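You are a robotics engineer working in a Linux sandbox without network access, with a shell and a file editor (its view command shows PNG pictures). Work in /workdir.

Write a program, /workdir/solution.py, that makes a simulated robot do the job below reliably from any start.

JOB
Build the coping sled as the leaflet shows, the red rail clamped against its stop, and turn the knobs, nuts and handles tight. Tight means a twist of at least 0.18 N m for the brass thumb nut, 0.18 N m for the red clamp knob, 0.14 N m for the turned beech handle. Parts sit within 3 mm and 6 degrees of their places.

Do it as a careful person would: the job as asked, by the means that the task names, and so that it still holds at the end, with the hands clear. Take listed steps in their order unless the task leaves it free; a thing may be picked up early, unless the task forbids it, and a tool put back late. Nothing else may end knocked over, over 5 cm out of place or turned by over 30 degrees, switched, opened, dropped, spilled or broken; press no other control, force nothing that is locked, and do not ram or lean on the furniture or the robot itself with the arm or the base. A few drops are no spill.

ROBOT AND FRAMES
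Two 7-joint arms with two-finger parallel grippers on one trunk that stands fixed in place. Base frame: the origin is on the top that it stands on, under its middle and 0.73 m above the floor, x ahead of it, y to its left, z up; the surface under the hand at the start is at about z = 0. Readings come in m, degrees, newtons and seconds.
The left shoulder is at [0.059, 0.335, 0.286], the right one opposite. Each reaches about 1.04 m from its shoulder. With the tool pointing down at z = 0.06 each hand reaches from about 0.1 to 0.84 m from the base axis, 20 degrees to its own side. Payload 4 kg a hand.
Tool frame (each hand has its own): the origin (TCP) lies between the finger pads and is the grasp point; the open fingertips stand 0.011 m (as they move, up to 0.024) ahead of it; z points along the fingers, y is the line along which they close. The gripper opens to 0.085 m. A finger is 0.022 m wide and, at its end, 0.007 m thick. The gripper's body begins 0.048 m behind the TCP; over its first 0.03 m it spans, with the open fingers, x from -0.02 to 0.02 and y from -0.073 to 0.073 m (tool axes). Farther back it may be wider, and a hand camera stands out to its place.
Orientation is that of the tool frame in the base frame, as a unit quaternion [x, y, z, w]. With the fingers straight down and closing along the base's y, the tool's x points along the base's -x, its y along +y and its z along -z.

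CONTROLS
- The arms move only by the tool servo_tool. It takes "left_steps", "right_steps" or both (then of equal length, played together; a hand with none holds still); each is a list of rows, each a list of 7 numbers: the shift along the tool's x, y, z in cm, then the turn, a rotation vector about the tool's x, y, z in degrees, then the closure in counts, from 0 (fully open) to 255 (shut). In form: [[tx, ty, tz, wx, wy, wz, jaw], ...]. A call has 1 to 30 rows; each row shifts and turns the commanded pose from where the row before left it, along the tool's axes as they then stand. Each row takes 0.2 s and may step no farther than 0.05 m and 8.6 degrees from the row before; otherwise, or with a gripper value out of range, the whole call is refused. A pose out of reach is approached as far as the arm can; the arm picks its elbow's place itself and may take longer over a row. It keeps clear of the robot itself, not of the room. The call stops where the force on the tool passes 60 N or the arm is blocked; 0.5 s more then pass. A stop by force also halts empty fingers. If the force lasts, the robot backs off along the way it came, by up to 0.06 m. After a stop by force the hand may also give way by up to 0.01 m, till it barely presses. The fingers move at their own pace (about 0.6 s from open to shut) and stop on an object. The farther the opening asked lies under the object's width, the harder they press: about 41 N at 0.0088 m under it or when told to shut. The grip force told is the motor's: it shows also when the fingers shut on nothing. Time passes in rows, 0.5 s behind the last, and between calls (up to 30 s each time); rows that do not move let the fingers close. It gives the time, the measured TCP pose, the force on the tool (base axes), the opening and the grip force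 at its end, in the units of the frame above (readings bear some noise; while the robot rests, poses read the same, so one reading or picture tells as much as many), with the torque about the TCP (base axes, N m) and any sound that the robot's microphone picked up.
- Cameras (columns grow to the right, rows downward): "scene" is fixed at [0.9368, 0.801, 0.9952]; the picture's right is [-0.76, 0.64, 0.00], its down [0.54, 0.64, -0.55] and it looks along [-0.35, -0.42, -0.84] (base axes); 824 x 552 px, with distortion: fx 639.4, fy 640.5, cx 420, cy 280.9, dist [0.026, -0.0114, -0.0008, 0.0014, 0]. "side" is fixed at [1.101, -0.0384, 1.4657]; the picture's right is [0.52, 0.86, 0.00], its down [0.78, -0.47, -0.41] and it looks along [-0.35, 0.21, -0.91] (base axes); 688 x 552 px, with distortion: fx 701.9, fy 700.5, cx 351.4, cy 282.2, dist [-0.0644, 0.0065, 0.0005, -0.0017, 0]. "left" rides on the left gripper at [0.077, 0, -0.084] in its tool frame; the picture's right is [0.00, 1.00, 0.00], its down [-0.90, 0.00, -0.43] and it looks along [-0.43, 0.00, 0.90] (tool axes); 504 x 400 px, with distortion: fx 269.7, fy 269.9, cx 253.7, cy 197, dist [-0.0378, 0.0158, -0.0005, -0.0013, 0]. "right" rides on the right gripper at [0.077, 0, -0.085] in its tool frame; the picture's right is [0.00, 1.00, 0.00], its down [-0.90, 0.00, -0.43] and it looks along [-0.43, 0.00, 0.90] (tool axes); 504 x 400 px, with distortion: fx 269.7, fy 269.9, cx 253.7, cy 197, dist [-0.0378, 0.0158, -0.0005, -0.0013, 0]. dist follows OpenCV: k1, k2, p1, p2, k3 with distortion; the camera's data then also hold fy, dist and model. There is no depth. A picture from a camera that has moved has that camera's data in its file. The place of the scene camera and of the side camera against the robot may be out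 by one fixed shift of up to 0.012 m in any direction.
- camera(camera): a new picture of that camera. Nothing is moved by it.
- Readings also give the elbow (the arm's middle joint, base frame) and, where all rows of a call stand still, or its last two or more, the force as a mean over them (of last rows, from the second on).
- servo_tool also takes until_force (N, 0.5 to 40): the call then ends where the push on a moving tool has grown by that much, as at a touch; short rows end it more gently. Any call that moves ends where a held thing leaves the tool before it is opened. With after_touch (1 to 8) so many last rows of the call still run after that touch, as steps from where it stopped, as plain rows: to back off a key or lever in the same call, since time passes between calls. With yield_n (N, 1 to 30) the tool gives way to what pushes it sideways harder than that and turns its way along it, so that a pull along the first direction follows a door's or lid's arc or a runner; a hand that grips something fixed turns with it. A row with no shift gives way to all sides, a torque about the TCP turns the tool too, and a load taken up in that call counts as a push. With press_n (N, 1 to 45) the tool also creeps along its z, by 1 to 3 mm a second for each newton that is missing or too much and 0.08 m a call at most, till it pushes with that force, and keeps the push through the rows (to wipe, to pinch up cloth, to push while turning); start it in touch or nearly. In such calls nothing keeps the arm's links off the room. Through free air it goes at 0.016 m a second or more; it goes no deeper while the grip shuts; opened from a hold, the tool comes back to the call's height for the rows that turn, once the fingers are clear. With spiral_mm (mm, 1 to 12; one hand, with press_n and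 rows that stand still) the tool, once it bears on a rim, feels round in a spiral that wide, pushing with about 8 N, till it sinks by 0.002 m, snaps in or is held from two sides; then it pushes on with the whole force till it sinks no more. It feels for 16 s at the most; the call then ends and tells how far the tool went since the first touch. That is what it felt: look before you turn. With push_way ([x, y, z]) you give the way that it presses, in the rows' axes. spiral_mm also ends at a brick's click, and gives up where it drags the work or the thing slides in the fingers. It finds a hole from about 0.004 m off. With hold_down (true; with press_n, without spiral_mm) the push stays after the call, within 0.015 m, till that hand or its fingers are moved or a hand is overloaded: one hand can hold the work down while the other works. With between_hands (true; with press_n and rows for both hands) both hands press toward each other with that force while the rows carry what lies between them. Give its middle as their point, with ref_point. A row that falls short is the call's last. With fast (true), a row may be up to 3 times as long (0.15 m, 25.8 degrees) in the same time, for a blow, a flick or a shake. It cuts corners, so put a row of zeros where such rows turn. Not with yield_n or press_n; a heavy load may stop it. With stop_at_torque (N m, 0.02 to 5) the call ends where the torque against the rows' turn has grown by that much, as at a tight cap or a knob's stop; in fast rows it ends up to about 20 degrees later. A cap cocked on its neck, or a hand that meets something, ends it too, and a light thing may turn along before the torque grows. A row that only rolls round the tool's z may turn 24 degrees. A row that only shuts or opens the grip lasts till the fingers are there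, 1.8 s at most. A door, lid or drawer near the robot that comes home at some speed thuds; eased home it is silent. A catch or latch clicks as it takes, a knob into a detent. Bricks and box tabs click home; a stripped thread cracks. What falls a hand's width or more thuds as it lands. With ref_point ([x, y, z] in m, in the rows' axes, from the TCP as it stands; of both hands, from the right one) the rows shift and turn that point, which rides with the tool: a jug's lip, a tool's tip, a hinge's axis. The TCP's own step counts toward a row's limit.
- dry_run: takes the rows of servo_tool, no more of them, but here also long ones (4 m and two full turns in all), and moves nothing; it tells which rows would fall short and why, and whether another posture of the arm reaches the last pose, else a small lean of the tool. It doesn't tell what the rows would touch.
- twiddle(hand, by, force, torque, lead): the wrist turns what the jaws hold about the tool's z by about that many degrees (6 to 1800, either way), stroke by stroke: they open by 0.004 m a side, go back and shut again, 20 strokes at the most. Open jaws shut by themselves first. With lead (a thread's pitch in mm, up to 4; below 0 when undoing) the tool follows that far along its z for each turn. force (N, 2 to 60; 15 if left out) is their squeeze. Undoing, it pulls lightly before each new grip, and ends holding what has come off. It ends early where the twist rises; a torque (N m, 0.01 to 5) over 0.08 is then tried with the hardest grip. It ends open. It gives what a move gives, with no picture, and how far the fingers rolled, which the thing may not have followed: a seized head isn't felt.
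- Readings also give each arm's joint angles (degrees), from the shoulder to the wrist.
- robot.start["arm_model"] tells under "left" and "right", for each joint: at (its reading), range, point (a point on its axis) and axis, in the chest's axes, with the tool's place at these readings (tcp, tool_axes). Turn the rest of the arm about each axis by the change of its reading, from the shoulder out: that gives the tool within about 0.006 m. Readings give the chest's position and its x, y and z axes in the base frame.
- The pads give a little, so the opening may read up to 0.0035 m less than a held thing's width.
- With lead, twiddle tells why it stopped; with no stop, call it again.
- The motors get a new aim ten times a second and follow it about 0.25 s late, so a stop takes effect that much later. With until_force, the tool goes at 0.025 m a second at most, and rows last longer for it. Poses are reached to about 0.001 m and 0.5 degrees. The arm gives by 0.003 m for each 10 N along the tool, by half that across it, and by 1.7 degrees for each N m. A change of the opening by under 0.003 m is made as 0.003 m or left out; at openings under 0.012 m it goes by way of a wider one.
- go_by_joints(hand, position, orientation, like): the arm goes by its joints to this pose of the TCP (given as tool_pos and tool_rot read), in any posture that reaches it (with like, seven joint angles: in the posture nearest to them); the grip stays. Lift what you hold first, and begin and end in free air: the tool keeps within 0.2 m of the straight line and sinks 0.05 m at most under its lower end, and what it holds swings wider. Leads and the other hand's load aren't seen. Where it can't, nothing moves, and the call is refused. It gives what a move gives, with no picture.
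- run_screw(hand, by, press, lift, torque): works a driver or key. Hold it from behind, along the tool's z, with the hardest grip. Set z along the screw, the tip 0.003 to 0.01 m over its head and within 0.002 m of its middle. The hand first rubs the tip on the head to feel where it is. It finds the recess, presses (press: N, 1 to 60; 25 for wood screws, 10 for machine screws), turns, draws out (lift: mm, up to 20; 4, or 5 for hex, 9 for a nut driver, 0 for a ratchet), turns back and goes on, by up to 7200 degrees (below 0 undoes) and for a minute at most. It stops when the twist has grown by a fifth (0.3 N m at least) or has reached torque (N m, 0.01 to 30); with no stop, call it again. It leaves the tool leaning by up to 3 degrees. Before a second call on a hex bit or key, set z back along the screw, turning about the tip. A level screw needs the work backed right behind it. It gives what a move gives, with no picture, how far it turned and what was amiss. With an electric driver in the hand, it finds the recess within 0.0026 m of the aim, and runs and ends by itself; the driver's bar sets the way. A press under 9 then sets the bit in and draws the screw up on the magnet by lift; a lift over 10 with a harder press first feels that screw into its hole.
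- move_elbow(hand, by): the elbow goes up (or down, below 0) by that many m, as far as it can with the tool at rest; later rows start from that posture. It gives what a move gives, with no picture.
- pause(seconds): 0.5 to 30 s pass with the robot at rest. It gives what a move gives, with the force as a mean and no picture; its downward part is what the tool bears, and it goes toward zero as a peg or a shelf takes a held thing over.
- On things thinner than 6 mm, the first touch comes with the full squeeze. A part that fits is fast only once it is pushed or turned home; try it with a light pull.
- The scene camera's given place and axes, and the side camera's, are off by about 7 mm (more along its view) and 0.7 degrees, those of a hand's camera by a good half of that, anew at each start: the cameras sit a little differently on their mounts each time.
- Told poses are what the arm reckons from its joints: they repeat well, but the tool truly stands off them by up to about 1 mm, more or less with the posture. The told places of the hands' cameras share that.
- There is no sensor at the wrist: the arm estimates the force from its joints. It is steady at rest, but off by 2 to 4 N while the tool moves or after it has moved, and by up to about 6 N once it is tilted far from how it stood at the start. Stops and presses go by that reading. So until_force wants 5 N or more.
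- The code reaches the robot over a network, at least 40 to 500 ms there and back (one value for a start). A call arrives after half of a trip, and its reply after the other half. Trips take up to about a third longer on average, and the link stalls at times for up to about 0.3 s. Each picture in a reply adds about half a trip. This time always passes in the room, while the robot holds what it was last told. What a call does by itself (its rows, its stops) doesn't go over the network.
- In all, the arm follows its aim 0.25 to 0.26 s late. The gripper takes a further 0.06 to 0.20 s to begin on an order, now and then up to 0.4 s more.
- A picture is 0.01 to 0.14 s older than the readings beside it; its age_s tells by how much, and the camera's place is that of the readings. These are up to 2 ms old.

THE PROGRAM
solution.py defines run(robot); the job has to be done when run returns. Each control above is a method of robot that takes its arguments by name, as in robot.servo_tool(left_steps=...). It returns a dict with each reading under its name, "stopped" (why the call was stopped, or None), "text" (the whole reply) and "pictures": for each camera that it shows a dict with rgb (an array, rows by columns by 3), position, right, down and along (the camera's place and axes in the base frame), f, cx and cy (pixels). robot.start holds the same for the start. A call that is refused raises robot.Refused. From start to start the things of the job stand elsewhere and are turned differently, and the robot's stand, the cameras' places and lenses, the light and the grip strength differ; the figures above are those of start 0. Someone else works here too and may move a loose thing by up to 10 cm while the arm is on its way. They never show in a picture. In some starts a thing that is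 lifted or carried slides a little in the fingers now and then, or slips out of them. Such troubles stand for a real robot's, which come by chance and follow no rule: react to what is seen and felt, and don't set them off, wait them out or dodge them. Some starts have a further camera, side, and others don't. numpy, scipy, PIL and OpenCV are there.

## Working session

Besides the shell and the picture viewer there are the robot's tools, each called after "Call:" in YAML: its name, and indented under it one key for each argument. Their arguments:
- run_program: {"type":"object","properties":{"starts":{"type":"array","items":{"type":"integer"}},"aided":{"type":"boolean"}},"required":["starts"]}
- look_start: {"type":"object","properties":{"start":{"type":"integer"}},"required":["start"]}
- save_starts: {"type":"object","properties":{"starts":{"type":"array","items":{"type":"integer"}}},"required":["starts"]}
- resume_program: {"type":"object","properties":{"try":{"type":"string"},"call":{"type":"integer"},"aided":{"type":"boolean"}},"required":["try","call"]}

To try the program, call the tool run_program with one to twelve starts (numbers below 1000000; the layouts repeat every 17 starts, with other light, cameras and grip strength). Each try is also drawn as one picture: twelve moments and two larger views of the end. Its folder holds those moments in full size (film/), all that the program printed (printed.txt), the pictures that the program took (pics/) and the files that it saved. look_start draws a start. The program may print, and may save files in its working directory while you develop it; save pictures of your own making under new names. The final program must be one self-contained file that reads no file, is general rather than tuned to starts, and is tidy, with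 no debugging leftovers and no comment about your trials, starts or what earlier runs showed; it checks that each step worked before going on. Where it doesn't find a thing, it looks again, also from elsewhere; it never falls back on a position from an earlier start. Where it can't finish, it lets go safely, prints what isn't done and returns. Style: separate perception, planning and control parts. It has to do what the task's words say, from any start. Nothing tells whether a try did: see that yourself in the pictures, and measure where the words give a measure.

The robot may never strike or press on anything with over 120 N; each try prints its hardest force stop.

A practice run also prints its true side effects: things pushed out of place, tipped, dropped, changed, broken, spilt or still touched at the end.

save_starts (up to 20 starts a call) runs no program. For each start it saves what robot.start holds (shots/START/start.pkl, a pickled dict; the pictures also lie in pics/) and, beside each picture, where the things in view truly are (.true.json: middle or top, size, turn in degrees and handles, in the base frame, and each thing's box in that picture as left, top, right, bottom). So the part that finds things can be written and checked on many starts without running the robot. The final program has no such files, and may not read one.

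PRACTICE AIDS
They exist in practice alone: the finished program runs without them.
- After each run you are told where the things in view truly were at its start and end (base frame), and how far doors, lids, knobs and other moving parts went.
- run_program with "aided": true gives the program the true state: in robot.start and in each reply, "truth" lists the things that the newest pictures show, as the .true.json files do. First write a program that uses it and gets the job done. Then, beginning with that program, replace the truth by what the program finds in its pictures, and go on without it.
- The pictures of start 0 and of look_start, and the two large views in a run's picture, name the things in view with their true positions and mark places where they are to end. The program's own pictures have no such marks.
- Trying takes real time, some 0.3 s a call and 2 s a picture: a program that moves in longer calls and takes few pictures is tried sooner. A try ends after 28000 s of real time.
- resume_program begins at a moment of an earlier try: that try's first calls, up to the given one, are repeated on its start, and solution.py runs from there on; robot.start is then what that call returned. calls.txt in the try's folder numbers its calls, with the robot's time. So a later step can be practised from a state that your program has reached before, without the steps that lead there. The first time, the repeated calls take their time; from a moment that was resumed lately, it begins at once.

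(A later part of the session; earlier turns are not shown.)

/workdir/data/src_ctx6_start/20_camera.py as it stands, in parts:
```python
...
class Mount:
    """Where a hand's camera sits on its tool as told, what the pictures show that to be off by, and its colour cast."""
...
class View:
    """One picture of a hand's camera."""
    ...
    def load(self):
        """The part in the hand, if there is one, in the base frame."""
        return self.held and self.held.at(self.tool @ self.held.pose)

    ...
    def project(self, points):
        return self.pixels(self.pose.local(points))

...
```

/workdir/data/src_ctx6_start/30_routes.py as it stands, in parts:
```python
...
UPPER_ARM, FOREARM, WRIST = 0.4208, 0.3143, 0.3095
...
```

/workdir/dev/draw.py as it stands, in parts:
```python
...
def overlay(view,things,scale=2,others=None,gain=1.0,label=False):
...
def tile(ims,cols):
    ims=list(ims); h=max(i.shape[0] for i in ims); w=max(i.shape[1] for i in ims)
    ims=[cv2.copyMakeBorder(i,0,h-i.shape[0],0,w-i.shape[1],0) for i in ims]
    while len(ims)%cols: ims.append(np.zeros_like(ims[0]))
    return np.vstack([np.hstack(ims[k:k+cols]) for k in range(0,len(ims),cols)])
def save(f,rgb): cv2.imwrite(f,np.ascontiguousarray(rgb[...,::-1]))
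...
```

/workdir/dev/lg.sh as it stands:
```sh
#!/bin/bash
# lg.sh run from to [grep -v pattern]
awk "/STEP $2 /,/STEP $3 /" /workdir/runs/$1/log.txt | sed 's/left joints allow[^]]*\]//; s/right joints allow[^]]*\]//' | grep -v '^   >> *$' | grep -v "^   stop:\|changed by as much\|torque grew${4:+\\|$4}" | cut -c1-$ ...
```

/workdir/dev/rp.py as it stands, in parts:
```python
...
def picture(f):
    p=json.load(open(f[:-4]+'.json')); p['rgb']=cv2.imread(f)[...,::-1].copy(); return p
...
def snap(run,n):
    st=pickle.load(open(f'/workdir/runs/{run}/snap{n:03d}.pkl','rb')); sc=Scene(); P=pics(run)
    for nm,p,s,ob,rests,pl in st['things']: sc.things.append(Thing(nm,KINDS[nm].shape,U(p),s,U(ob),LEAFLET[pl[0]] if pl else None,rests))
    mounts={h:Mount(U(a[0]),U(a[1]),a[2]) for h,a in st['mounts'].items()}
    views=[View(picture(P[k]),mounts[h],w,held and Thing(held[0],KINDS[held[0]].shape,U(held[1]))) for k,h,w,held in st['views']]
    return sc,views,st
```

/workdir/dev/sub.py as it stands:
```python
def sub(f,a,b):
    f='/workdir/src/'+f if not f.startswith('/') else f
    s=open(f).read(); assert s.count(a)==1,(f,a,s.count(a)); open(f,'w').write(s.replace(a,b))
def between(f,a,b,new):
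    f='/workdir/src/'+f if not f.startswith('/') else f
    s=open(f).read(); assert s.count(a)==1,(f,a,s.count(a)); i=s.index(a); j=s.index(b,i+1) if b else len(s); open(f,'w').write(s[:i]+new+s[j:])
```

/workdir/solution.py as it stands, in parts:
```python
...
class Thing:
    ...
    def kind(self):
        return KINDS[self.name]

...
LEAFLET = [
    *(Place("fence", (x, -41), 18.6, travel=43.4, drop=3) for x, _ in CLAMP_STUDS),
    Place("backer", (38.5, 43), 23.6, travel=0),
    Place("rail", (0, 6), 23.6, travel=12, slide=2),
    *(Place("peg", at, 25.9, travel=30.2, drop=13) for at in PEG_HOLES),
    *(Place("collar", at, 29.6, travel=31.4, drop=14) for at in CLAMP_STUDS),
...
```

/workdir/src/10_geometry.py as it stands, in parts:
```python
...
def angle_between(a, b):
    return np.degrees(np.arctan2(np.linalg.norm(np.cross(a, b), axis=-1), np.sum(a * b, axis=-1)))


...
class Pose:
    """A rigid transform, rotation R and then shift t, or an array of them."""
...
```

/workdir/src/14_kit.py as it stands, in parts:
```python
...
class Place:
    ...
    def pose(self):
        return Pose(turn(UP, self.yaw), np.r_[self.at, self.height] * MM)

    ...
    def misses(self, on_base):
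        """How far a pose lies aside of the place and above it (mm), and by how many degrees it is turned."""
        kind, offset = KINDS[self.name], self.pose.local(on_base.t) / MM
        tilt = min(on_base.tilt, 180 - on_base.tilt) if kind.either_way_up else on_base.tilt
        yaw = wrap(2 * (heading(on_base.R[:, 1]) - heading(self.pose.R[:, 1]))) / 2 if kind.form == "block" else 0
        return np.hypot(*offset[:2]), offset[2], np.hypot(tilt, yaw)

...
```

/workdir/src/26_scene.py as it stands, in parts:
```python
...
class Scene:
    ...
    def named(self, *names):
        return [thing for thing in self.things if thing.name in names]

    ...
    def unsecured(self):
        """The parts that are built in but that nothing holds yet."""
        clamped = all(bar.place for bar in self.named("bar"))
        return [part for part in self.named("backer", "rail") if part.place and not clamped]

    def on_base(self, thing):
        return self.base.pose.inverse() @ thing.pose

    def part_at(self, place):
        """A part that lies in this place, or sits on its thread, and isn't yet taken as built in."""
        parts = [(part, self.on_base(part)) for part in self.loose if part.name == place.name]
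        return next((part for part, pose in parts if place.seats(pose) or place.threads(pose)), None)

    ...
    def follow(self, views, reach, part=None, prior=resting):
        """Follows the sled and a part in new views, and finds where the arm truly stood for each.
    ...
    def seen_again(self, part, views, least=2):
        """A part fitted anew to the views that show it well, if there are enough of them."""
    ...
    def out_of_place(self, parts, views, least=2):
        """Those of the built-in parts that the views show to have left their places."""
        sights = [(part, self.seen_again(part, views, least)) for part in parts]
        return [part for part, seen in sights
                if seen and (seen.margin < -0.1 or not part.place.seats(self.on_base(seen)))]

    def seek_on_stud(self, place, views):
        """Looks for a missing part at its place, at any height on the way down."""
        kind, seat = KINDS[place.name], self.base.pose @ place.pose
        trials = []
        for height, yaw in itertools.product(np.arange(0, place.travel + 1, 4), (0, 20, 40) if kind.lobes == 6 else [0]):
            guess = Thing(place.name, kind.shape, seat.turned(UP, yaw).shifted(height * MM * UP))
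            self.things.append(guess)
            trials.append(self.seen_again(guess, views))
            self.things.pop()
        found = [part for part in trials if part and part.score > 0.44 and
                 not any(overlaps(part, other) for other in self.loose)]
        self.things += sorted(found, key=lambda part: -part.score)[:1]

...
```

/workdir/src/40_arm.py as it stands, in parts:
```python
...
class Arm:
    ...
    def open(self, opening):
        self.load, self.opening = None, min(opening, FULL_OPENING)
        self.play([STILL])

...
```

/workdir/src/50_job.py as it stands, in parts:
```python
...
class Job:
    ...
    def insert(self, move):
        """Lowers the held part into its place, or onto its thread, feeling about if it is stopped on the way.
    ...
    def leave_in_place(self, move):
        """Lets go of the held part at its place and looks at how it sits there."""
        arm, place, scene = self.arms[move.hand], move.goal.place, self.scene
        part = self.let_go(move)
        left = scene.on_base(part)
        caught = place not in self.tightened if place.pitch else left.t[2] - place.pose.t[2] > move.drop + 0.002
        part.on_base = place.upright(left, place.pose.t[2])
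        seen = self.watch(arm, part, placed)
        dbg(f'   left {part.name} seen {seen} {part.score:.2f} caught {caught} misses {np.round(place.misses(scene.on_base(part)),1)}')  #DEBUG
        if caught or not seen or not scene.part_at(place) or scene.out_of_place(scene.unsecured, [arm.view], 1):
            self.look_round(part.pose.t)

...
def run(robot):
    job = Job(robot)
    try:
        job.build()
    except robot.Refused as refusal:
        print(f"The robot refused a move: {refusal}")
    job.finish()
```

```bash
cd /workdir/dev; export OMP_NUM_THREADS=1 OPENBLAS_NUM_THREADS=1; cat > p4.py <<'E'
from rp import *
for run in ('017_start5','017_start6','017_start7','017_start8'):
    for f in sorted(glob.glob(f'../runs/{run}/snap0[1-6]*.pkl')):
        st=pickle.load(open(f,'rb')); n=int(f[-7:-4])
        if st.get('prior')!='placed': continue
        sc,vs,st=snap(run,n)
        pegs=[p for p in sc.named('peg') if p.place]
        if not pegs or any(b.place for b in sc.named('bar')): continue
        sc.follow(vs,0.04,sc.things[st['part']],placed)
        out=[]
        for p in pegs:
            s=sc.seen_again(p,vs,1)
            out.append(s and (round(float(s.score),2),np.round(p.place.misses(sc.on_base(s)),1).tolist()))
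        print(run,n,sc.things[st['part']].name,out)
E
python3 p4.py
```

```text
017_start5 38 peg [None]
017_start5 50 collar [None, (0.61, [1.5, 0.0, 2.5])]
017_start5 54 collar [(0.41, [0.3, -2.1, 0.1]), (0.53, [1.7, 1.3, 2.5])]
017_start6 31 peg [(0.59, [1.4, 0.4, 0.1])]
017_start6 35 collar [(0.68, [0.9, 1.9, 0.1]), (0.68, [1.2, 1.2, 0.1])]
017_start6 39 collar [(0.56, [0.5, -0.3, 0.1]), (0.64, [0.4, -0.2, 0.1])]
017_start6 47 bar [(0.62, [1.4, -2.9, 0.1]), (0.63, [0.3, 0.3, 0.1])]
017_start7 24 peg [(0.56, [0.1, 0.0, 0.3])]
017_start7 31 collar [(0.68, [0.8, 0.4, 0.3]), None]
017_start7 35 collar [None, (0.69, [1.5, 0.2, 2.8])]
017_start7 39 bar [None, (0.55, [1.5, -1.2, 2.8])]
017_start8 31 peg [(0.61, [0.3, 0.1, 0.2])]
017_start8 38 backer [(0.6, [1.2, 0.6, 0.1])]
017_start8 46 collar [None, None]
017_start8 50 collar [None, None]
017_start8 54 bar [None, (0.57, [1.1, -1.4, 3.0])]
```

```bash
cd /workdir; export OMP_NUM_THREADS=1 OPENBLAS_NUM_THREADS=1; python3 - <<'E'
import sys; sys.path.insert(0,'/workdir/dev')
from sub import *
sub('26_scene.py','self.named("backer", "rail") if part.place','self.named("backer", "rail", "peg") if part.place')
sub('50_job.py','''        if caught or not seen or not scene.part_at(place) or scene.out_of_place(scene.unsecured, [arm.view], 1):
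''','''        redone = any(LEAFLET.index(other.place) > LEAFLET.index(place) for other in scene.built)
        blocks = [other for other in scene.unsecured if other.kind.form == "block"]
        if caught or redone or not seen or not scene.part_at(place) or scene.out_of_place(blocks, [arm.view], 1):
''')
E
python3 build.py; awk 'length>120{print FILENAME":"FNR": "length": "$0}' solution.py; cat > dev/unused.py <<'E'
import ast,re,collections
s=open('/workdir/solution.py').read(); t=ast.parse(s)
words=collections.Counter(re.findall(r'[A-Za-z_]\w*',s))
for n in ast.walk(t):
    if isinstance(n,(ast.FunctionDef,ast.ClassDef)) and words[n.name]<2 and not n.name.startswith('__'): print('unused def',n.name)
    if isinstance(n,ast.FunctionDef):
        names=collections.Counter(x.id for x in ast.walk(n) if isinstance(x,ast.Name) and isinstance(x.ctx,ast.Load))
        for x in ast.walk(n):
            if isinstance(x,ast.Name) and isinstance(x.ctx,ast.Store) and not names[x.id] and x.id!='_': print('unused var',n.name,x.id)
        for a in n.args.args:
            if not names[a.arg] and a.arg!='self': print('unused arg',n.name,a.arg)
for n in t.body:
    if isinstance(n,ast.Assign):
        for x in ast.walk(n.targets[0]):
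            if isinstance(x,ast.Name) and words[x.id]<2: print('unused const',x.id)
E
python3 dev/unused.py
```

```text
2234 lines
solution.py:1163: 121:     grid = np.stack(np.meshgrid(np.arange(*area[0], step), np.arange(*area[1], step), [0.0], indexing="ij"), -1)[:, :, 0]
solution.py:1344: 121:             if angle_between(part.pose.axis, upright) < (4 if part.kind.form == "round" and part.name != "peg" else 1.5):
solution.py:1411: 121:         for height, yaw in itertools.product(np.arange(0, place.travel + 1, 4), (0, 20, 40) if kind.lobes == 6 else [0]):
solution.py:1463: 122:         cosine = ((UPPER_ARM ** 2 + self.reach ** 2 - FOREARM ** 2) / (2 * UPPER_ARM * self.reach)).clip(-1, 1)[..., None]
solution.py:1954: 122: FEELERS = [(0, 0, 0), (0, 0, 0), (1, 0, 0), (-1, 0, 0), (0, 1, 1), (0, -1, -1), (2, 0, -1), (-2, 0, 1)]  # mm, mm, 0.3 deg
```

```bash
cd /workdir; export OMP_NUM_THREADS=1 OPENBLAS_NUM_THREADS=1; python3 - <<'E'
import sys; sys.path.insert(0,'/workdir/dev')
from sub import *
sub('24_search.py','''    grid = np.stack(np.meshgrid(np.arange(*area[0], step), np.arange(*area[1], step), [0.0], indexing="ij"), -1)[:, :, 0]
''','''    xs, ys = np.meshgrid(np.arange(*area[0], step), np.arange(*area[1], step), indexing="ij")
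    grid = np.dstack([xs, ys, np.zeros_like(xs)])
''')
sub('26_scene.py','''            if angle_between(part.pose.axis, upright) < (4 if part.kind.form == "round" and part.name != "peg" else 1.5):
''','''            within = 4 if part.kind.form == "round" and part.name != "peg" else 1.5
            if angle_between(part.pose.axis, upright) < within:
''')
sub('26_scene.py','''        trials = []
        for height, yaw in itertools.product(np.arange(0, place.travel + 1, 4), (0, 20, 40) if kind.lobes == 6 else [0]):
''','''        trials, yaws = [], (0, 20, 40) if kind.lobes == 6 else (0,)
        for height, yaw in itertools.product(np.arange(0, place.travel + 1, 4), yaws):
''')
sub('30_routes.py','''        cosine = ((UPPER_ARM ** 2 + self.reach ** 2 - FOREARM ** 2) / (2 * UPPER_ARM * self.reach)).clip(-1, 1)[..., None]
''','''        cosine = (UPPER_ARM ** 2 + self.reach ** 2 - FOREARM ** 2) / (2 * UPPER_ARM * self.reach)
        cosine = cosine.clip(-1, 1)[..., None]
''')
sub('50_job.py','''FEELERS = [(0, 0, 0), (0, 0, 0), (1, 0, 0), (-1, 0, 0), (0, 1, 1), (0, -1, -1), (2, 0, -1), (-2, 0, 1)]  # mm, mm, 0.3 deg
''','''FEELERS = [  # where a part is aimed, try by try: mm along the pads, mm across them and thirds of a degree
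    (0, 0, 0), (0, 0, 0), (1, 0, 0), (-1, 0, 0), (0, 1, 1), (0, -1, -1), (2, 0, -1), (-2, 0, 1)]
''')
sub('50_job.py','''    except robot.Refused as refusal:
        print(f"The robot refused a move: {refusal}")
''','''    except Exception as error:  # a refused move or the like; the hands still have to let go and get clear
        print(f"Stopping: {error!r}")
        import traceback; traceback.print_exc(file=sys.stdout)  #DEBUG
''')
E
echo '{"print":0,"stop":99,"limit":2600}' > dev/cfg.json; python3 build.py dev; cd dev; nohup python3 u4.py "range(17)" > u4.out 2>&1 &
```

```text
2424 lines
```

Call:
run_program:
  starts: [26,27,28,29]

```text
start 26: the program ran to its end; ended at 1567 s after 852 calls; force stops 0; side effects: none; picture: runs/018_start26/film.png
truly, at the start (base frame, m): sled base middle [0.521, 0.17, 0.037], turned -80.0 degrees; amber visor middle [0.554, -0.236, 0.023], turned -176.0 degrees; red trial rail middle [0.483, -0.164, 0.02], turned 94.0 degrees; pine backer block middle [0.648, -0.152, 0.02], turned 94.0 degrees; clamp bar middle [0.477, 0.413, 0.015], turned 44.0 degrees; walnut fence block middle [0.705, -0.038, 0.012], turned 11.0 degrees; yellow locking peg middle [0.554, -0.116, 0.031], turned 109.0 degrees; black collar middle [0.381, 0.437, 0.009], turned -91.0 degrees; visor pillar middle [0.491, 0.613, 0.029], turned 1.0 degrees; nylon washer middle [0.668, 0.456, 0.02], turned 89.0 degrees; walnut fence block middle [0.611, -0.061, 0.015], turned 41.0 degrees; yellow locking peg middle [0.428, -0.077, 0.031], turned 179.0 degrees; black collar middle [0.561, 0.362, 0.01], turned -166.0 degrees; visor pillar middle [0.493, 0.566, 0.029], turned -53.0 degrees; nylon washer middle [0.608, 0.457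, 0.02], turned 89.0 degrees; brass thumb nut middle [0.719, 0.51, 0.014], turned 88.0 degrees
truly, at the end (base frame, m): sled base middle [0.519, 0.17, 0.037], turned -80.0 degrees; amber visor middle [0.584, 0.18, 0.057], turned 100.0 degrees; red trial rail middle [0.525, 0.172, 0.024], turned 100.0 degrees; pine backer block middle [0.568, 0.14, 0.024], turned 99.0 degrees; clamp bar middle [0.499, 0.166, 0.041], turned -80.0 degrees; walnut fence block middle [0.485, 0.125, 0.019], turned 100.0 degrees; yellow locking peg middle [0.547, 0.136, 0.027], turned 91.0 degrees; black collar middle [0.505, 0.128, 0.03], turned 18.0 degrees; visor pillar middle [0.565, 0.295, 0.033], turned -36.0 degrees; nylon washer middle [0.565, 0.295, 0.063], turned 76.0 degrees; walnut fence block middle [0.472, 0.201, 0.019], turned 100.0 degrees; yellow locking peg middle [0.589, 0.143, 0.027], turned -122.0 degrees; black collar middle [0.492, 0.204, 0.03], turned 32.0 degrees; visor pillar middle [0.604, 0.068, 0.033], turned -97.0 degrees; nylon washer middle [0.604, 0.067, 0.063], turned 60.0 degrees; brass thumb nut middle [0.604, 0.068, 0.074], turned -72.0 degrees
The sled is built.

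start 27: the program ran to its end; ended at 1676 s after 754 calls; force stops 0; side effects: none; picture: runs/018_start27/film.png
truly, at the start (base frame, m): sled base middle [0.566, 0.166, 0.037], turned -93.0 degrees; amber visor middle [0.556, -0.238, 0.023], turned 180.0 degrees; red trial rail middle [0.491, -0.16, 0.02], turned 90.0 degrees; pine backer block middle [0.661, -0.139, 0.02], turned 110.0 degrees; clamp bar middle [0.559, 0.378, 0.015], turned 36.0 degrees; walnut fence block middle [0.662, -0.074, 0.015], turned 90.0 degrees; yellow locking peg middle [0.361, -0.106, 0.007], turned 104.0 degrees; black collar middle [0.631, 0.538, 0.014], turned 10.0 degrees; visor pillar middle [0.387, 0.497, 0.02], turned -63.0 degrees; nylon washer middle [0.692, 0.457, 0.02], turned 91.0 degrees; walnut fence block middle [0.513, -0.064, 0.015], turned 31.0 degrees; yellow locking peg middle [0.457, 0.07, 0.007], turned -8.0 degrees; black collar middle [0.654, 0.369, 0.014], turned 40.0 degrees; visor pillar middle [0.431, 0.427, 0.029], turned -154.0 degrees; nylon washer middle [0.632, 0.456, 0.02], turned 91.0 degrees; brass thumb nut middle [0.595, 0.454, 0.017], turned -1.0 degrees
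truly, at the end (base frame, m): sled base middle [0.569, 0.166, 0.037], turned -93.0 degrees; amber visor middle [0.635, 0.162, 0.057], turned -93.0 degrees; red trial rail middle [0.576, 0.166, 0.024], turned 87.0 degrees; pine backer block middle [0.611, 0.125, 0.024], turned 87.0 degrees; clamp bar middle [0.549, 0.166, 0.041], turned -93.0 degrees; walnut fence block middle [0.526, 0.129, 0.019], turned 87.0 degrees; yellow locking peg middle [0.59, 0.126, 0.027], turned -103.0 degrees; black collar middle [0.547, 0.129, 0.03], turned -143.0 degrees; visor pillar middle [0.641, 0.277, 0.033], turned -96.0 degrees; nylon washer middle [0.641, 0.278, 0.063], turned 74.0 degrees; walnut fence block middle [0.531, 0.206, 0.019], turned 87.0 degrees; yellow locking peg middle [0.631, 0.124, 0.027], turned -174.0 degrees; black collar middle [0.552, 0.205, 0.03], turned -35.0 degrees; visor pillar middle [0.629, 0.048, 0.033], turned 154.0 degrees; nylon washer middle [0.629, 0.047, 0.063], turned 43.0 degrees; brass thumb nut middle [0.629, 0.048, 0.074], turned -91.0 degrees
Looking again: the handle or the base isn't where it was.
The sled is built.

start 28: the program ran to its end; ended at 1607 s after 832 calls; force stops 0; side effects: none; picture: runs/018_start28/film.png
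truly, at the start (base frame, m): sled base middle [0.584, 0.182, 0.037], turned 107.0 degrees; amber visor middle [0.575, -0.249, 0.023], turned -169.0 degrees; red trial rail middle [0.497, -0.186, 0.02], turned 101.0 degrees; pine backer block middle [0.659, -0.154, 0.02], turned 101.0 degrees; clamp bar middle [0.414, 0.442, 0.015], turned -109.0 degrees; walnut fence block middle [0.697, -0.052, 0.015], turned 74.0 degrees; yellow locking peg middle [0.477, -0.115, 0.031], turned 92.0 degrees; black collar middle [0.507, 0.415, 0.014], turned -23.0 degrees; visor pillar middle [0.734, 0.536, 0.008], turned 91.0 degrees; nylon washer middle [0.673, 0.484, 0.02], turned 90.0 degrees; walnut fence block middle [0.557, -0.09, 0.015], turned -94.0 degrees; yellow locking peg middle [0.471, -0.062, 0.031], turned 84.0 degrees; black collar middle [0.586, 0.427, 0.014], turned -103.0 degrees; visor pillar middle [0.602, 0.532, 0.029], turned -21.0 degrees; nylon washer middle [0.613, 0.483, 0.02], turned 90.0 degrees; brass thumb nut middle [0.673, 0.544, 0.017], turned 90.0 degrees
truly, at the end (base frame, m): sled base middle [0.583, 0.182, 0.037], turned 107.0 degrees; amber visor middle [0.52, 0.164, 0.057], turned 106.0 degrees; red trial rail middle [0.577, 0.181, 0.024], turned 106.0 degrees; pine backer block middle [0.531, 0.207, 0.024], turned 107.0 degrees; clamp bar middle [0.603, 0.187, 0.041], turned 107.0 degrees; walnut fence block middle [0.612, 0.231, 0.019], turned 106.0 degrees; yellow locking peg middle [0.511, 0.201, 0.027], turned 110.0 degrees; black collar middle [0.614, 0.151, 0.03], turned -75.0 degrees; visor pillar middle [0.487, 0.273, 0.033], turned -5.0 degrees; nylon washer middle [0.554, 0.053, 0.063], turned 52.0 degrees; walnut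 fence block middle [0.634, 0.157, 0.019], turned -74.0 degrees; yellow locking peg middle [0.551, 0.213, 0.027], turned 115.0 degrees; black collar middle [0.592, 0.224, 0.03], turned -37.0 degrees; visor pillar middle [0.554, 0.053, 0.033], turned -69.0 degrees; nylon washer middle [0.487, 0.273, 0.063], turned 54.0 degrees; brass thumb nut middle [0.553, 0.053, 0.074], turned 16.0 degrees
Looking again: the handle or the base isn't where it was.
Not built in: handle.

start 29: the program ran to its end; ended at 1633 s after 899 calls; force stops 0; side effects: none; picture: runs/018_start29/film.png
truly, at the start (base frame, m): sled base middle [0.557, 0.162, 0.037], turned 21.0 degrees; amber visor middle [0.571, -0.245, 0.023], turned -172.0 degrees; red trial rail middle [0.496, -0.178, 0.02], turned 98.0 degrees; pine backer block middle [0.617, -0.156, 0.02], turned -164.0 degrees; clamp bar middle [0.465, 0.387, 0.015], turned -180.0 degrees; walnut fence block middle [0.694, -0.078, 0.015], turned -87.0 degrees; yellow locking peg middle [0.386, -0.091, 0.022], turned -40.0 degrees; black collar middle [0.678, 0.351, 0.009], turned 11.0 degrees; visor pillar middle [0.567, 0.55, 0.029], turned -42.0 degrees; nylon washer middle [0.67, 0.45, 0.02], turned 90.0 degrees; walnut fence block middle [0.553, -0.069, 0.015], turned 174.0 degrees; yellow locking peg middle [0.487, -0.043, 0.031], turned -147.0 degrees; black collar middle [0.72, 0.583, 0.009], turned -91.0 degrees; visor pillar middle [0.546, 0.381, 0.029], turned -180.0 degrees; nylon washer middle [0.61, 0.45, 0.02], turned 90.0 degrees; brass thumb nut middle [0.67, 0.51, 0.017], turned 90.0 degrees
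truly, at the end (base frame, m): sled base middle [0.559, 0.161, 0.037], turned 21.0 degrees; amber visor middle [0.536, 0.223, 0.057], turned -160.0 degrees; red trial rail middle [0.556, 0.167, 0.024], turned 21.0 degrees; pine backer block middle [0.58, 0.215, 0.024], turned -159.0 degrees; clamp bar middle [0.566, 0.143, 0.041], turned -160.0 degrees; walnut fence block middle [0.61, 0.137, 0.019], turned -160.0 degrees; yellow locking peg middle [0.572, 0.234, 0.027], turned -6.0 degrees; black collar middle [0.53, 0.129, 0.03], turned -62.0 degrees; visor pillar middle [0.644, 0.263, 0.033], turned -92.0 degrees; nylon washer middle [0.428, 0.183, 0.063], turned 52.0 degrees; walnut fence block middle [0.537, 0.109, 0.019], turned -159.0 degrees; yellow locking peg middle [0.587, 0.195, 0.027], turned -96.0 degrees; black collar middle [0.602, 0.156, 0.03], turned 86.0 degrees; visor pillar middle [0.428, 0.182, 0.033], turned 153.0 degrees; nylon washer middle [0.643, 0.263, 0.063], turned 29.0 degrees; brass thumb nut middle [0.428, 0.183, 0.074], turned 16.0 degrees
The sled is built.
```

```bash
cd /workdir; cat dev/u4.out | cut -c1-150; W=190 dev/lg.sh 018_start28 18 30 "fly\|aim\|stroke\|>>" | head -70
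```

```text
0 True 43s missing {}  boards [0.7, 0.59, 0.55, 0.6] lowest pillar 0.45
1 True 26s missing {}  boards [0.75, 0.52, 0.69, 0.65] lowest peg 0.58
2 True 28s missing {}  boards [0.74, 0.51, 0.64, 0.65] lowest pillar 0.66
3 True 27s missing {}  boards [0.74, 0.55, 0.69, 0.63] lowest pillar 0.65
4 True 25s missing {}  boards [0.73, 0.49, 0.66, 0.64] lowest pillar 0.59
5 True 25s missing {}  boards [0.7, 0.48, 0.58, 0.61] lowest peg 0.61
6 True 34s missing {}  boards [0.73, 0.55, 0.51, 0.63] lowest pillar 0.51
7 True 32s missing {}  boards [0.69, 0.53, 0.7, 0.6] lowest pillar 0.54
8 True 28s missing {}  boards [0.71, 0.5, 0.72, 0.63] lowest pillar 0.60
9 True 94s missing {}  boards [0.65, 0.53, 0.63, 0.58] lowest nut 0.53
10 True 126s missing {}  boards [0.69, 0.52, 0.63, 0.55] lowest peg 0.48
11 True 58s missing {}  boards [0.7, 0.51, 0.72, 0.66] lowest pillar 0.63
12 True 41s missing {}  boards [0.71, 0.51, 0.7, 0.62] lowest pillar 0.54
13 True 36s missing {}  boards [0.69, 0.56, 0.67, 0.61] lowest pillar 0.56
14 True 32s missing {}  boards [0.71, 0.52, 0.68, 0.67] lowest peg 0.60
15 True 39s missing {}  boards [0.72, 0.52, 0.74, 0.62] lowest pillar 0.49
16 True 38s missing {}  boards [0.7, 0.51, 0.66, 0.6] lowest pillar 0.44
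STEP 18 handle clock 1206.3 real 2178 cpu 64
  t=1206 move handle [0.442 0.609 0.046] tilt 0 sc 0.70 left c0.1 tilts 0/0 w32 gaps 8/4 drop 0 -> place
   w073 base 0.59/8 [ 0.1 -0.3  0. ] [0.  0.  0.1] slack [-0.  -0.2  0.3] | handle 0.54 [ 0.  -0.3  0. ] [-0.2 -0.1 -0. ]
   gripped w 31.5/32.0 F 20.2 off [ 0.1 -0.1 -0.2]
   w074 base 0.64/124 [-0.1  0.8  0. ] [ 0.  -0.   0.1] slack [ 0.3 -0.8  0.2] | held 0.61 [ 0.  -0.  -0.1] [ 0.   0.3 -0. ]
   w075 base 0.61/108 [ 0. -0.  0.] [ 0. -0.  0.] slack [ 0.  -0.7  0. ] | held 0.61 [ 0. -0. -0.] [ 0.  0. -0.]
   in: above 8.1 (depth 8.9 travel 11.4) side [-0.1  0.1] F [-0.2 -1.2  1.9]
   screw from j7 9.6 above 8.1 to go 1080
   twists [0.14 0.18 0.19 0.3  0.23 0.22 0.23 0.31 0.43 0.28] idle -0.04 ev 1.51 [ 0.7 -1.1  6. ]
   twists [0.2  0.24 0.34 0.4  0.43 0.25 0.18 0.31] idle -0.05 ev 1.55 [-1.6 -0.3  5.5]
   tight with -72 deg to go, above 0.3
   w076 base 0.63/99 [-0.1 -0.1 -0. ] [ 0.   0.  -0.2] slack [0.2 0.  0. ] | handle 0.61 [-0.1 -0.4  0.6] [-0.5  0.2 -0.2]
   left handle seen True 0.61 caught False misses [0.9 0.9 0.2]
STEP 19 handle clock 1311.7 real 2375 cpu 67
  t=1312 move handle [0.398 0.563 0.025] tilt 89 sc 0.71 left c3.8 tilts 44/45 w32 gaps 8/4 drop 0 -> rest 0 [0.531 0.612 0.046]
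   w077 base 0.75/150 [-0.3 -1.2 -0. ] [-0.  -0.  -0.2] slack [-0.1  0.2 -0.1] | handle 0.03 [ 0.5 -1.   0. ] [0.3 0.  0.7]
   MISHAP the handle or the base isn't where it was
   looked round [0.398 0.563 0.025] missing {'handle': 1}
   NO PLAN
   surveyed, missing {'handle': 1}
   NO PLAN
   surveyed, missing {'handle': 1}
   NO PLAN
   surveyed, missing {'handle': 1}
   NO PLAN
   surveyed, missing {'handle': 1}
   final fence kept [ 0.1 -0.6  0.2] seen (np.float64(0.72), array([ 0.9, -0.3,  0.7]))
   final fence kept [ 0.3 -0.   0.6] seen (np.float64(0.69), array([ 0.8, -0.1,  0.4]))
   final backer kept [0.8 0.3 0.1] seen None
   final rail kept [0.3 0.2 0.1] seen None
   final peg kept [ 0.1 -0.4  0.1] seen (np.float64(0.59), array([ 0.2, -0.4,  0.2]))
   final peg kept [ 0.  -0.6  0.1] seen None
   final collar kept [ 0.6 -0.3  0. ] seen None
   final collar kept [0.5 0.2 0. ] seen None
   final bar kept [ 0.9 -0.4  0.2] seen (np.float64(0.71), array([0.7, 0.7, 0.2]))
   final knob kept [ 0.3 -0.1  1.3] seen (np.float64(0.73), array([0.2, 0. , 1.2]))
   final knob kept [ 0.  -0.1  1.3] seen (np.float64(0.69), array([ 0.2, -0. ,  1.5]))
   final pillar kept [ 0.6 -0.1  0.3] seen None
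   final pillar kept [0.5 0.1 0.2] seen None
   final visor kept [0.3 0.  0.2] seen (np.float64(0.71), array([ 0.4, -0.2,  0.1]))
   final washer kept [ 0.2 -0.1  0.1] seen None
   final washer kept [0.6 0.  0.1] seen None
   final nut kept [0.8 0.9 0.3] seen (np.float64(0.76), array([ 0.7, -0.3,  0.4]))
   final nut kept [0.1 0.6 0.2] seen None
   final handle kept [0.9 0.9 0.2] seen (np.float64(0.6), array([0.5, 0.1, 0.1]))
```

View /workdir/runs/018_start28/film.png

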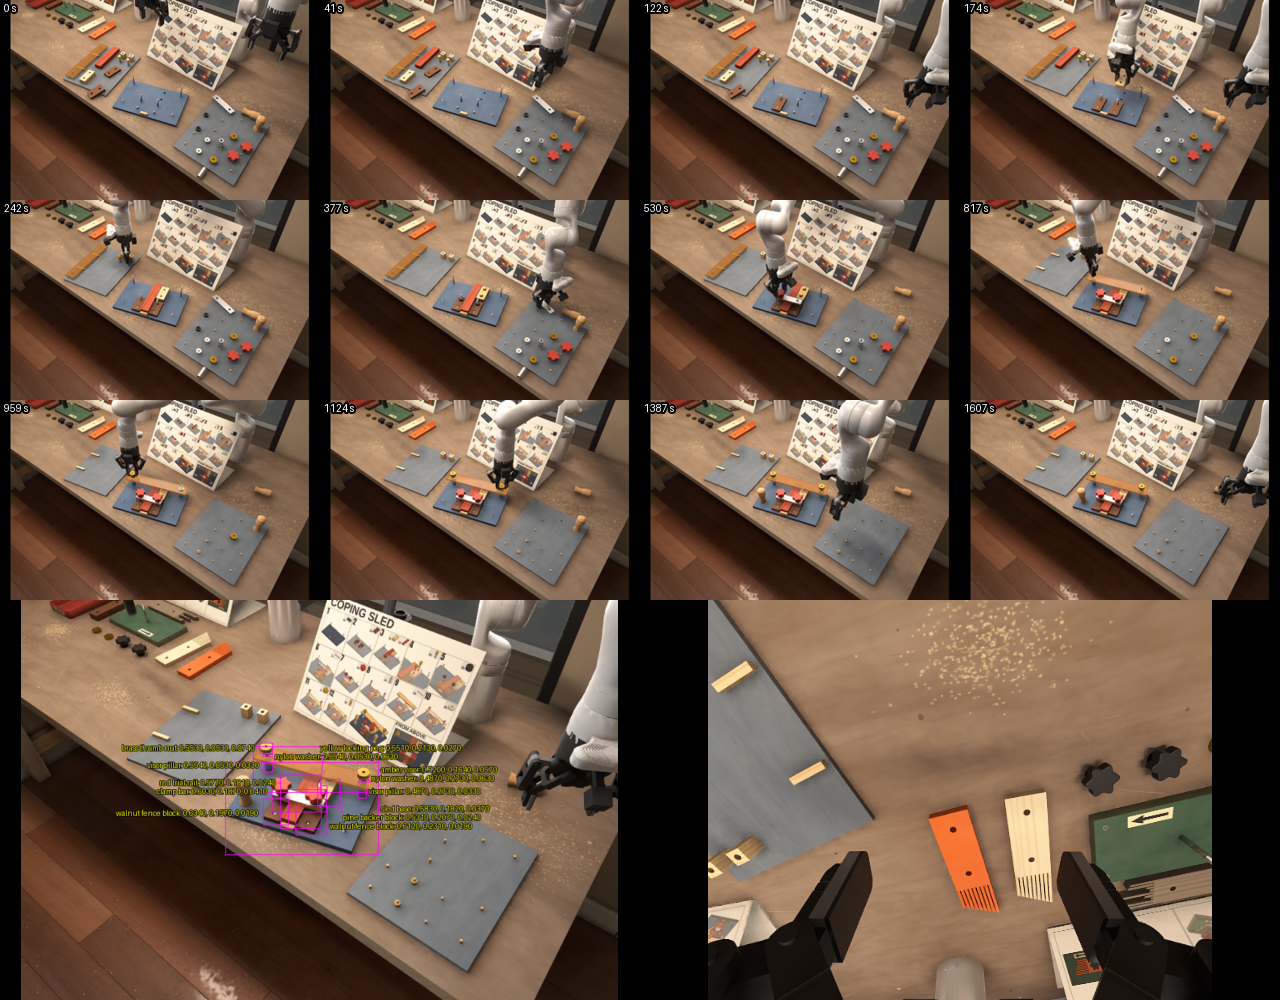

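```bash
cd /workdir; export OMP_NUM_THREADS=1 OPENBLAS_NUM_THREADS=1; W=170 dev/lg.sh 018_start28 6 10 "aim\|stroke\|twists" | head -50; cd dev; cat > p5.py <<'E'
from rp import *
run='018_start28'; ims=[]
for n in (25,29,33,37,40,77):
    sc,vs,st=snap(run,n); v=vs[0]
    im=overlay(v,sc.named('handle'),1,others=sc.things); cv2.putText(im,str(n),(5,15),0,0.6,(255,255,0),1); ims.append(im)
save('o.png',tile(ims,3))
E
python3 p5.py
```

```text
STEP 6 collar clock 300.5 real 441 cpu 46
  t=300 move collar [0.507 0.415 0.013] tilt 0 sc 0.75 left c0.6 tilts 0/0 w20 gaps 8/4 drop 0 -> place
   fly left rows 6 z 0.115 miss 0.9 0.2 j [101.   0.  46.   1.]
   w025 base 0.76/102 [ 0.3 -0.8 -0. ] [-0.   0.  -0.1] slack [ 0.1 -0.5  0.4] | collar 0.64 [-0.2 -0.4  0. ] [ 0.1  0.  -0. ]
   gripped w 19.2/20.0 F 20.7 off [0.2 0.1 0.1]
   fly left rows 10 z 0.122 miss 2.0 0.4 j [71. 14. 63. 30.]
   w026 base 0.68/164 [-0.5  1.   0. ] [0.  0.  0.2] slack [-0.6 -0.3  0.5] | held 0.49 [-0.3  0.  -0.1] [ 0.  -0.2  0. ]
   w027 base 0.65/134 [ 0.1 -0.3  0. ] [-0.  0.  0.] slack [-0.1 -0.8  0. ] | held 0.46 [-0.1 -0.  -0. ] [ 0. -0.  0.]
   in: above -0.4 (depth -1.0 travel 31.4) side [ 0.6 -0. ] F [-0.1 -0.7  3.6]
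   fly left rows 2 z 0.114 miss 0.8 0.3 j [71. 15. 63. 30.]
   w028 base 0.70/182 [ 0.1  0.  -0. ] [ 0. -0.  0.] slack [-0.3 -0.7  0.3] | collar 0.54 [ 0.  -0.1  0.1] [ 0.1 -0.1 -0. ]
   left collar seen True 0.54 caught False misses [ 0.6 -0.3  0. ]
STEP 7 collar clock 334.5 real 483 cpu 48
  t=334 move collar [0.586 0.427 0.013] tilt 0 sc 0.74 left c0.8 tilts 0/0 w20 gaps 8/4 drop 0 -> place
   fly left rows 9 z 0.114 miss 1.1 0.6 j [82.  2. 56.  6.]
   w029 base 0.76/89 [-0.3 -0.6 -0. ] [-0.  -0.  -0.4] slack [ 0.1 -0.7  0.3] | collar 0.64 [-0.1 -0.5 -0. ] [ 0.1 -0.  -0. ]
   gripped w 19.2/20.0 F 20.0 off [ 0.   0.2 -0.2]
   fly left rows 10 z 0.121 miss 1.7 0.2 j [ 82. -13.  58. -77.]
   w030 base 0.72/201 [ 0.   0.4 -0. ] [-0.  -0.   0.2] slack [0.1 0.  0.8] | held 0.61 [-0.3 -0.  -0.2] [ 0.  -0.4  0. ]
   w031 base 0.70/155 [ 0.2 -0.1  0. ] [0. 0. 0.] slack [-0.1 -0.1  0.2] | held 0.60 [-0. -0. -0.] [-0.  0.  0.]
   in: above 0.3 (depth 0.0 travel 31.4) side [ 0.1 -0.7] F [1.  0.1 1.6]
   fly left rows 2 z 0.114 miss 0.5 0.1 j [ 83. -13.  57. -77.]
   w032 base 0.72/194 [-0.2 -0.1 -0. ] [-0. -0.  0.] slack [ 0.1 -0.2  0.3] | collar 0.55 [ 0.   0.3 -0.2] [0.1 0.  0. ]
   left collar seen True 0.55 caught False misses [0.5 0.2 0. ]
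STEP 8 bar clock 368.2 real 526 cpu 49
  t=368 move bar [0.414 0.442 0.014] tilt 0 sc 0.86 left c0.7 tilts 0/0 w26 gaps 8/4 drop 0 -> place
   fly left rows 8 z 0.114 miss 1.1 0.5 j [118. -11.  39. -42.]
   w033 base 0.82/44 [ 0.4 -0.4  0. ] [0. 0. 0.] slack [ 0.4 -0.6  0. ] | bar 0.81 [-0.  -0.5  0. ] [ 0.1 -0.1 -0.1]
   gripped w 25.9/26.0 F 21.0 off [-0.7 -0.1 -0.3]
   fly left rows 19 z 0.122 miss 0.9 0.2 j [76. 18. 61. 45.]
   w034 base 0.69/100 [-0.  1.  0.] [-0.   0.   0.1] slack [-0.6 -0.2  0.4] | held 0.69 [-0.  0. -0.] [ 0.  -0.4 -0. ]
   w035 base 0.64/91 [-0.1 -0.1  0. ] [0. 0. 0.] slack [-0.3 -0.3  0.2] | held 0.67 [ 0. -0. -0.] [0.  0.1 0. ]
   in: above -0.2 (depth -1.0 travel 21.4) side [ 0.5 -0.3] F [0.4 0.7 4.5]
   fly left rows 2 z 0.114 miss 0.3 0.0 j [76. 18. 60. 45.]
   w036 base 0.65/132 [-0.  -0.1 -0. ] [-0. -0.  0.] slack [-0.6 -0.7  0. ] | bar 0.76 [ 0.2 -0.4 -0.2] [ 0.1 -0.1  0.1]
   left bar seen True 0.76 caught False misses [ 0.9 -0.4  0.2]
STEP 9 knob clock 403.1 real 572 cpu 51
  t=403 move knob [0.619 0.592 0.022] tilt 0 sc 0.72 left c0.1 tilts 0/0 w37 gaps 8/4 drop 0 -> place
   fly left rows 13 z 0.114 miss 1.1 0.3 j [62. -2. 67. -0.]
   w037 base 0.66/19 [ 0.5 -0.7 -0. ] [ 0.  -0.  -0.3] slack [ 0.2 -0.3  0.4] | knob 0.71 [ 0.  -0.8  0. ] [ 0.3 -0.3  0.2]
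   gripped w 38.1/37.1 F 20.6 off [0.2 0.4 0.7]
   fly left rows 11 z 0.130 miss 1.6 0.1 j [70.  6. 64. -9.]
   w038 base 0.62/206 [-0.2  0.8  0. ] [0.  0.  0.3] slack [ 0.1 -0.3 -0.1] | held 0.61 [ 0. -0. -0.] [-0.   0.5  0. ]
   w039 base 0.59/196 [-0.  -0.5  0. ] [-0. -0. -0.] slack [-0.1 -0.7 -0. ] | held 0.61 [ 0.1 -0.   0. ] [0.  0.1 0. ]
   in: above 6.6 (depth 6.9 travel 9.4) side [ 0.4 -0.6] F [ 0.6 -1.5  0.2]
   screw from j7 -9.3 above 6.6 to go 2160
   tight with -32 deg to go, above 0.3
   >> left hand out of reach, approached as far as the arm can: row 1
   fly left rows 2 z 0.114 miss 0.8 0.5 j [ 72. -18.  64. -80.]
   w040 base 0.62/165 [-0.  -0.7 -0. ] [ 0.   0.  -0.1] slack [ 0.3  0.  -0. ] | knob 0.62 [ 0.1  0.2 -0.3] [ 0.5 -0.5  0.6]
```

View /workdir/dev/o.png

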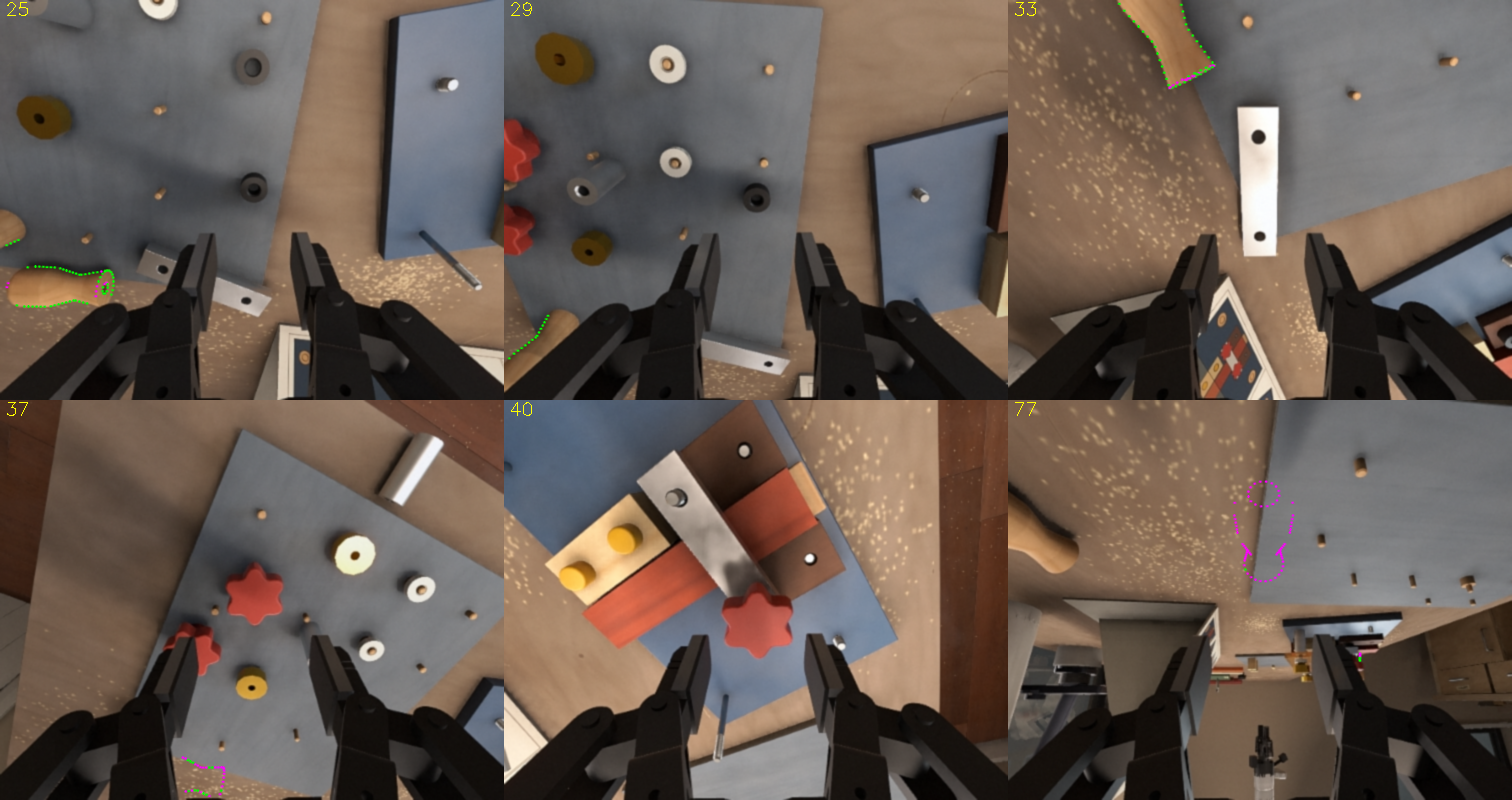

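```bash
cd /workdir/dev; export OMP_NUM_THREADS=1 OPENBLAS_NUM_THREADS=1; cat > p6.py <<'E'
from rp import *
ims=[]
for f in ('../start0/pics/000_scene.png','../runs/018_start28/pics/000_scene.png','../shots/3/pics/000_scene.png','../shots/12/pics/000_scene.png'):
    if not os.path.exists(f): print('no',f); continue
    p=picture(f); v=View(p,Mount(Pose()),0.08)
    xs=np.arange(-0.1,0.9,0.0025); ys=np.arange(-0.9,1.0,0.0025)
    g=np.stack(np.meshgrid(xs,ys,[0.0],indexing='ij'),-1)[:,:,0]
    px=v.project(g).astype(np.float32); im=cv2.remap(p['rgb'],px[...,0],px[...,1],cv2.INTER_LINEAR)
    for x in np.arange(0,0.9,0.1): cv2.line(im,(0,int((x+0.1)/0.0025)),(760,int((x+0.1)/0.0025)),(0,255,255) if abs(x-0.3)<0.01 else (90,90,90),1)
    for y in np.arange(-0.8,1,0.2): cv2.line(im,(int((y+0.9)/0.0025),0),(int((y+0.9)/0.0025),400),(0,255,255) if abs(y)<0.01 else (90,90,90),1)
    ims.append(im)
save('o.png',tile(ims,2))
E
python3 p6.py; grep -h "twists\|tight with" ../runs/018_start28/log.txt | cut -c1-130
```

```text
   twists [0.41 0.59] idle -0.05 ev 0.8 [-2.1 -0.1  7.8]
   tight with -32 deg to go, above 0.3
   twists [0.23 0.28 0.39 0.56] idle -0.04 ev 1.06 [-2.7 -2.6 10.8]
   tight with -29 deg to go, above 1.1
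   twists [0.24 0.24 0.22 0.11 0.22 0.11 0.24 0.35 0.28 0.21 0.18 0.14] idle -0.11 ev 1.34 [ 0.9 -1.   4.5]
   twists [ 0.06 -0.01  0.26  0.46  0.24  0.22  0.22  0.2   0.1   0.2   0.26  0.28] idle -0.11 ev 1.27 [0.9 0.  3.6]
   tight with -215 deg to go, above -4.2
   twists [0.33 0.28 0.18 0.16 0.34 0.17 0.2  0.04 0.15 0.24 0.33 0.25] idle -0.06 ev 1.47 [1.  0.5 3.6]
   twists [0.12 0.16 0.11 0.06 0.15 0.2  0.28 0.24 0.16 0.12 0.06 0.04] idle -0.06 ev 0.5 [0.8 0.5 4.4]
   twists [0.26 0.18 0.14 0.08 0.06 0.12 0.29 0.24 0.22 0.3  0.18 0.16] idle -0.06 ev 1.03 [ 0.1 -0.4  5. ]
   twists [0.06 0.17 0.15 0.31 0.21 0.25 0.22 0.12 0.19 0.1  0.29 0.21] idle -0.07 ev 1.08 [ 1.8 -0.2  5.4]
   tight with -312 deg to go, above -4.4
   twists [0.14 0.18 0.19 0.3  0.23 0.22 0.23 0.31 0.43 0.28] idle -0.04 ev 1.51 [ 0.7 -1.1  6. ]
   twists [0.2  0.24 0.34 0.4  0.43 0.25 0.18 0.31] idle -0.05 ev 1.55 [-1.6 -0.3  5.5]
   tight with -72 deg to go, above 0.3
```

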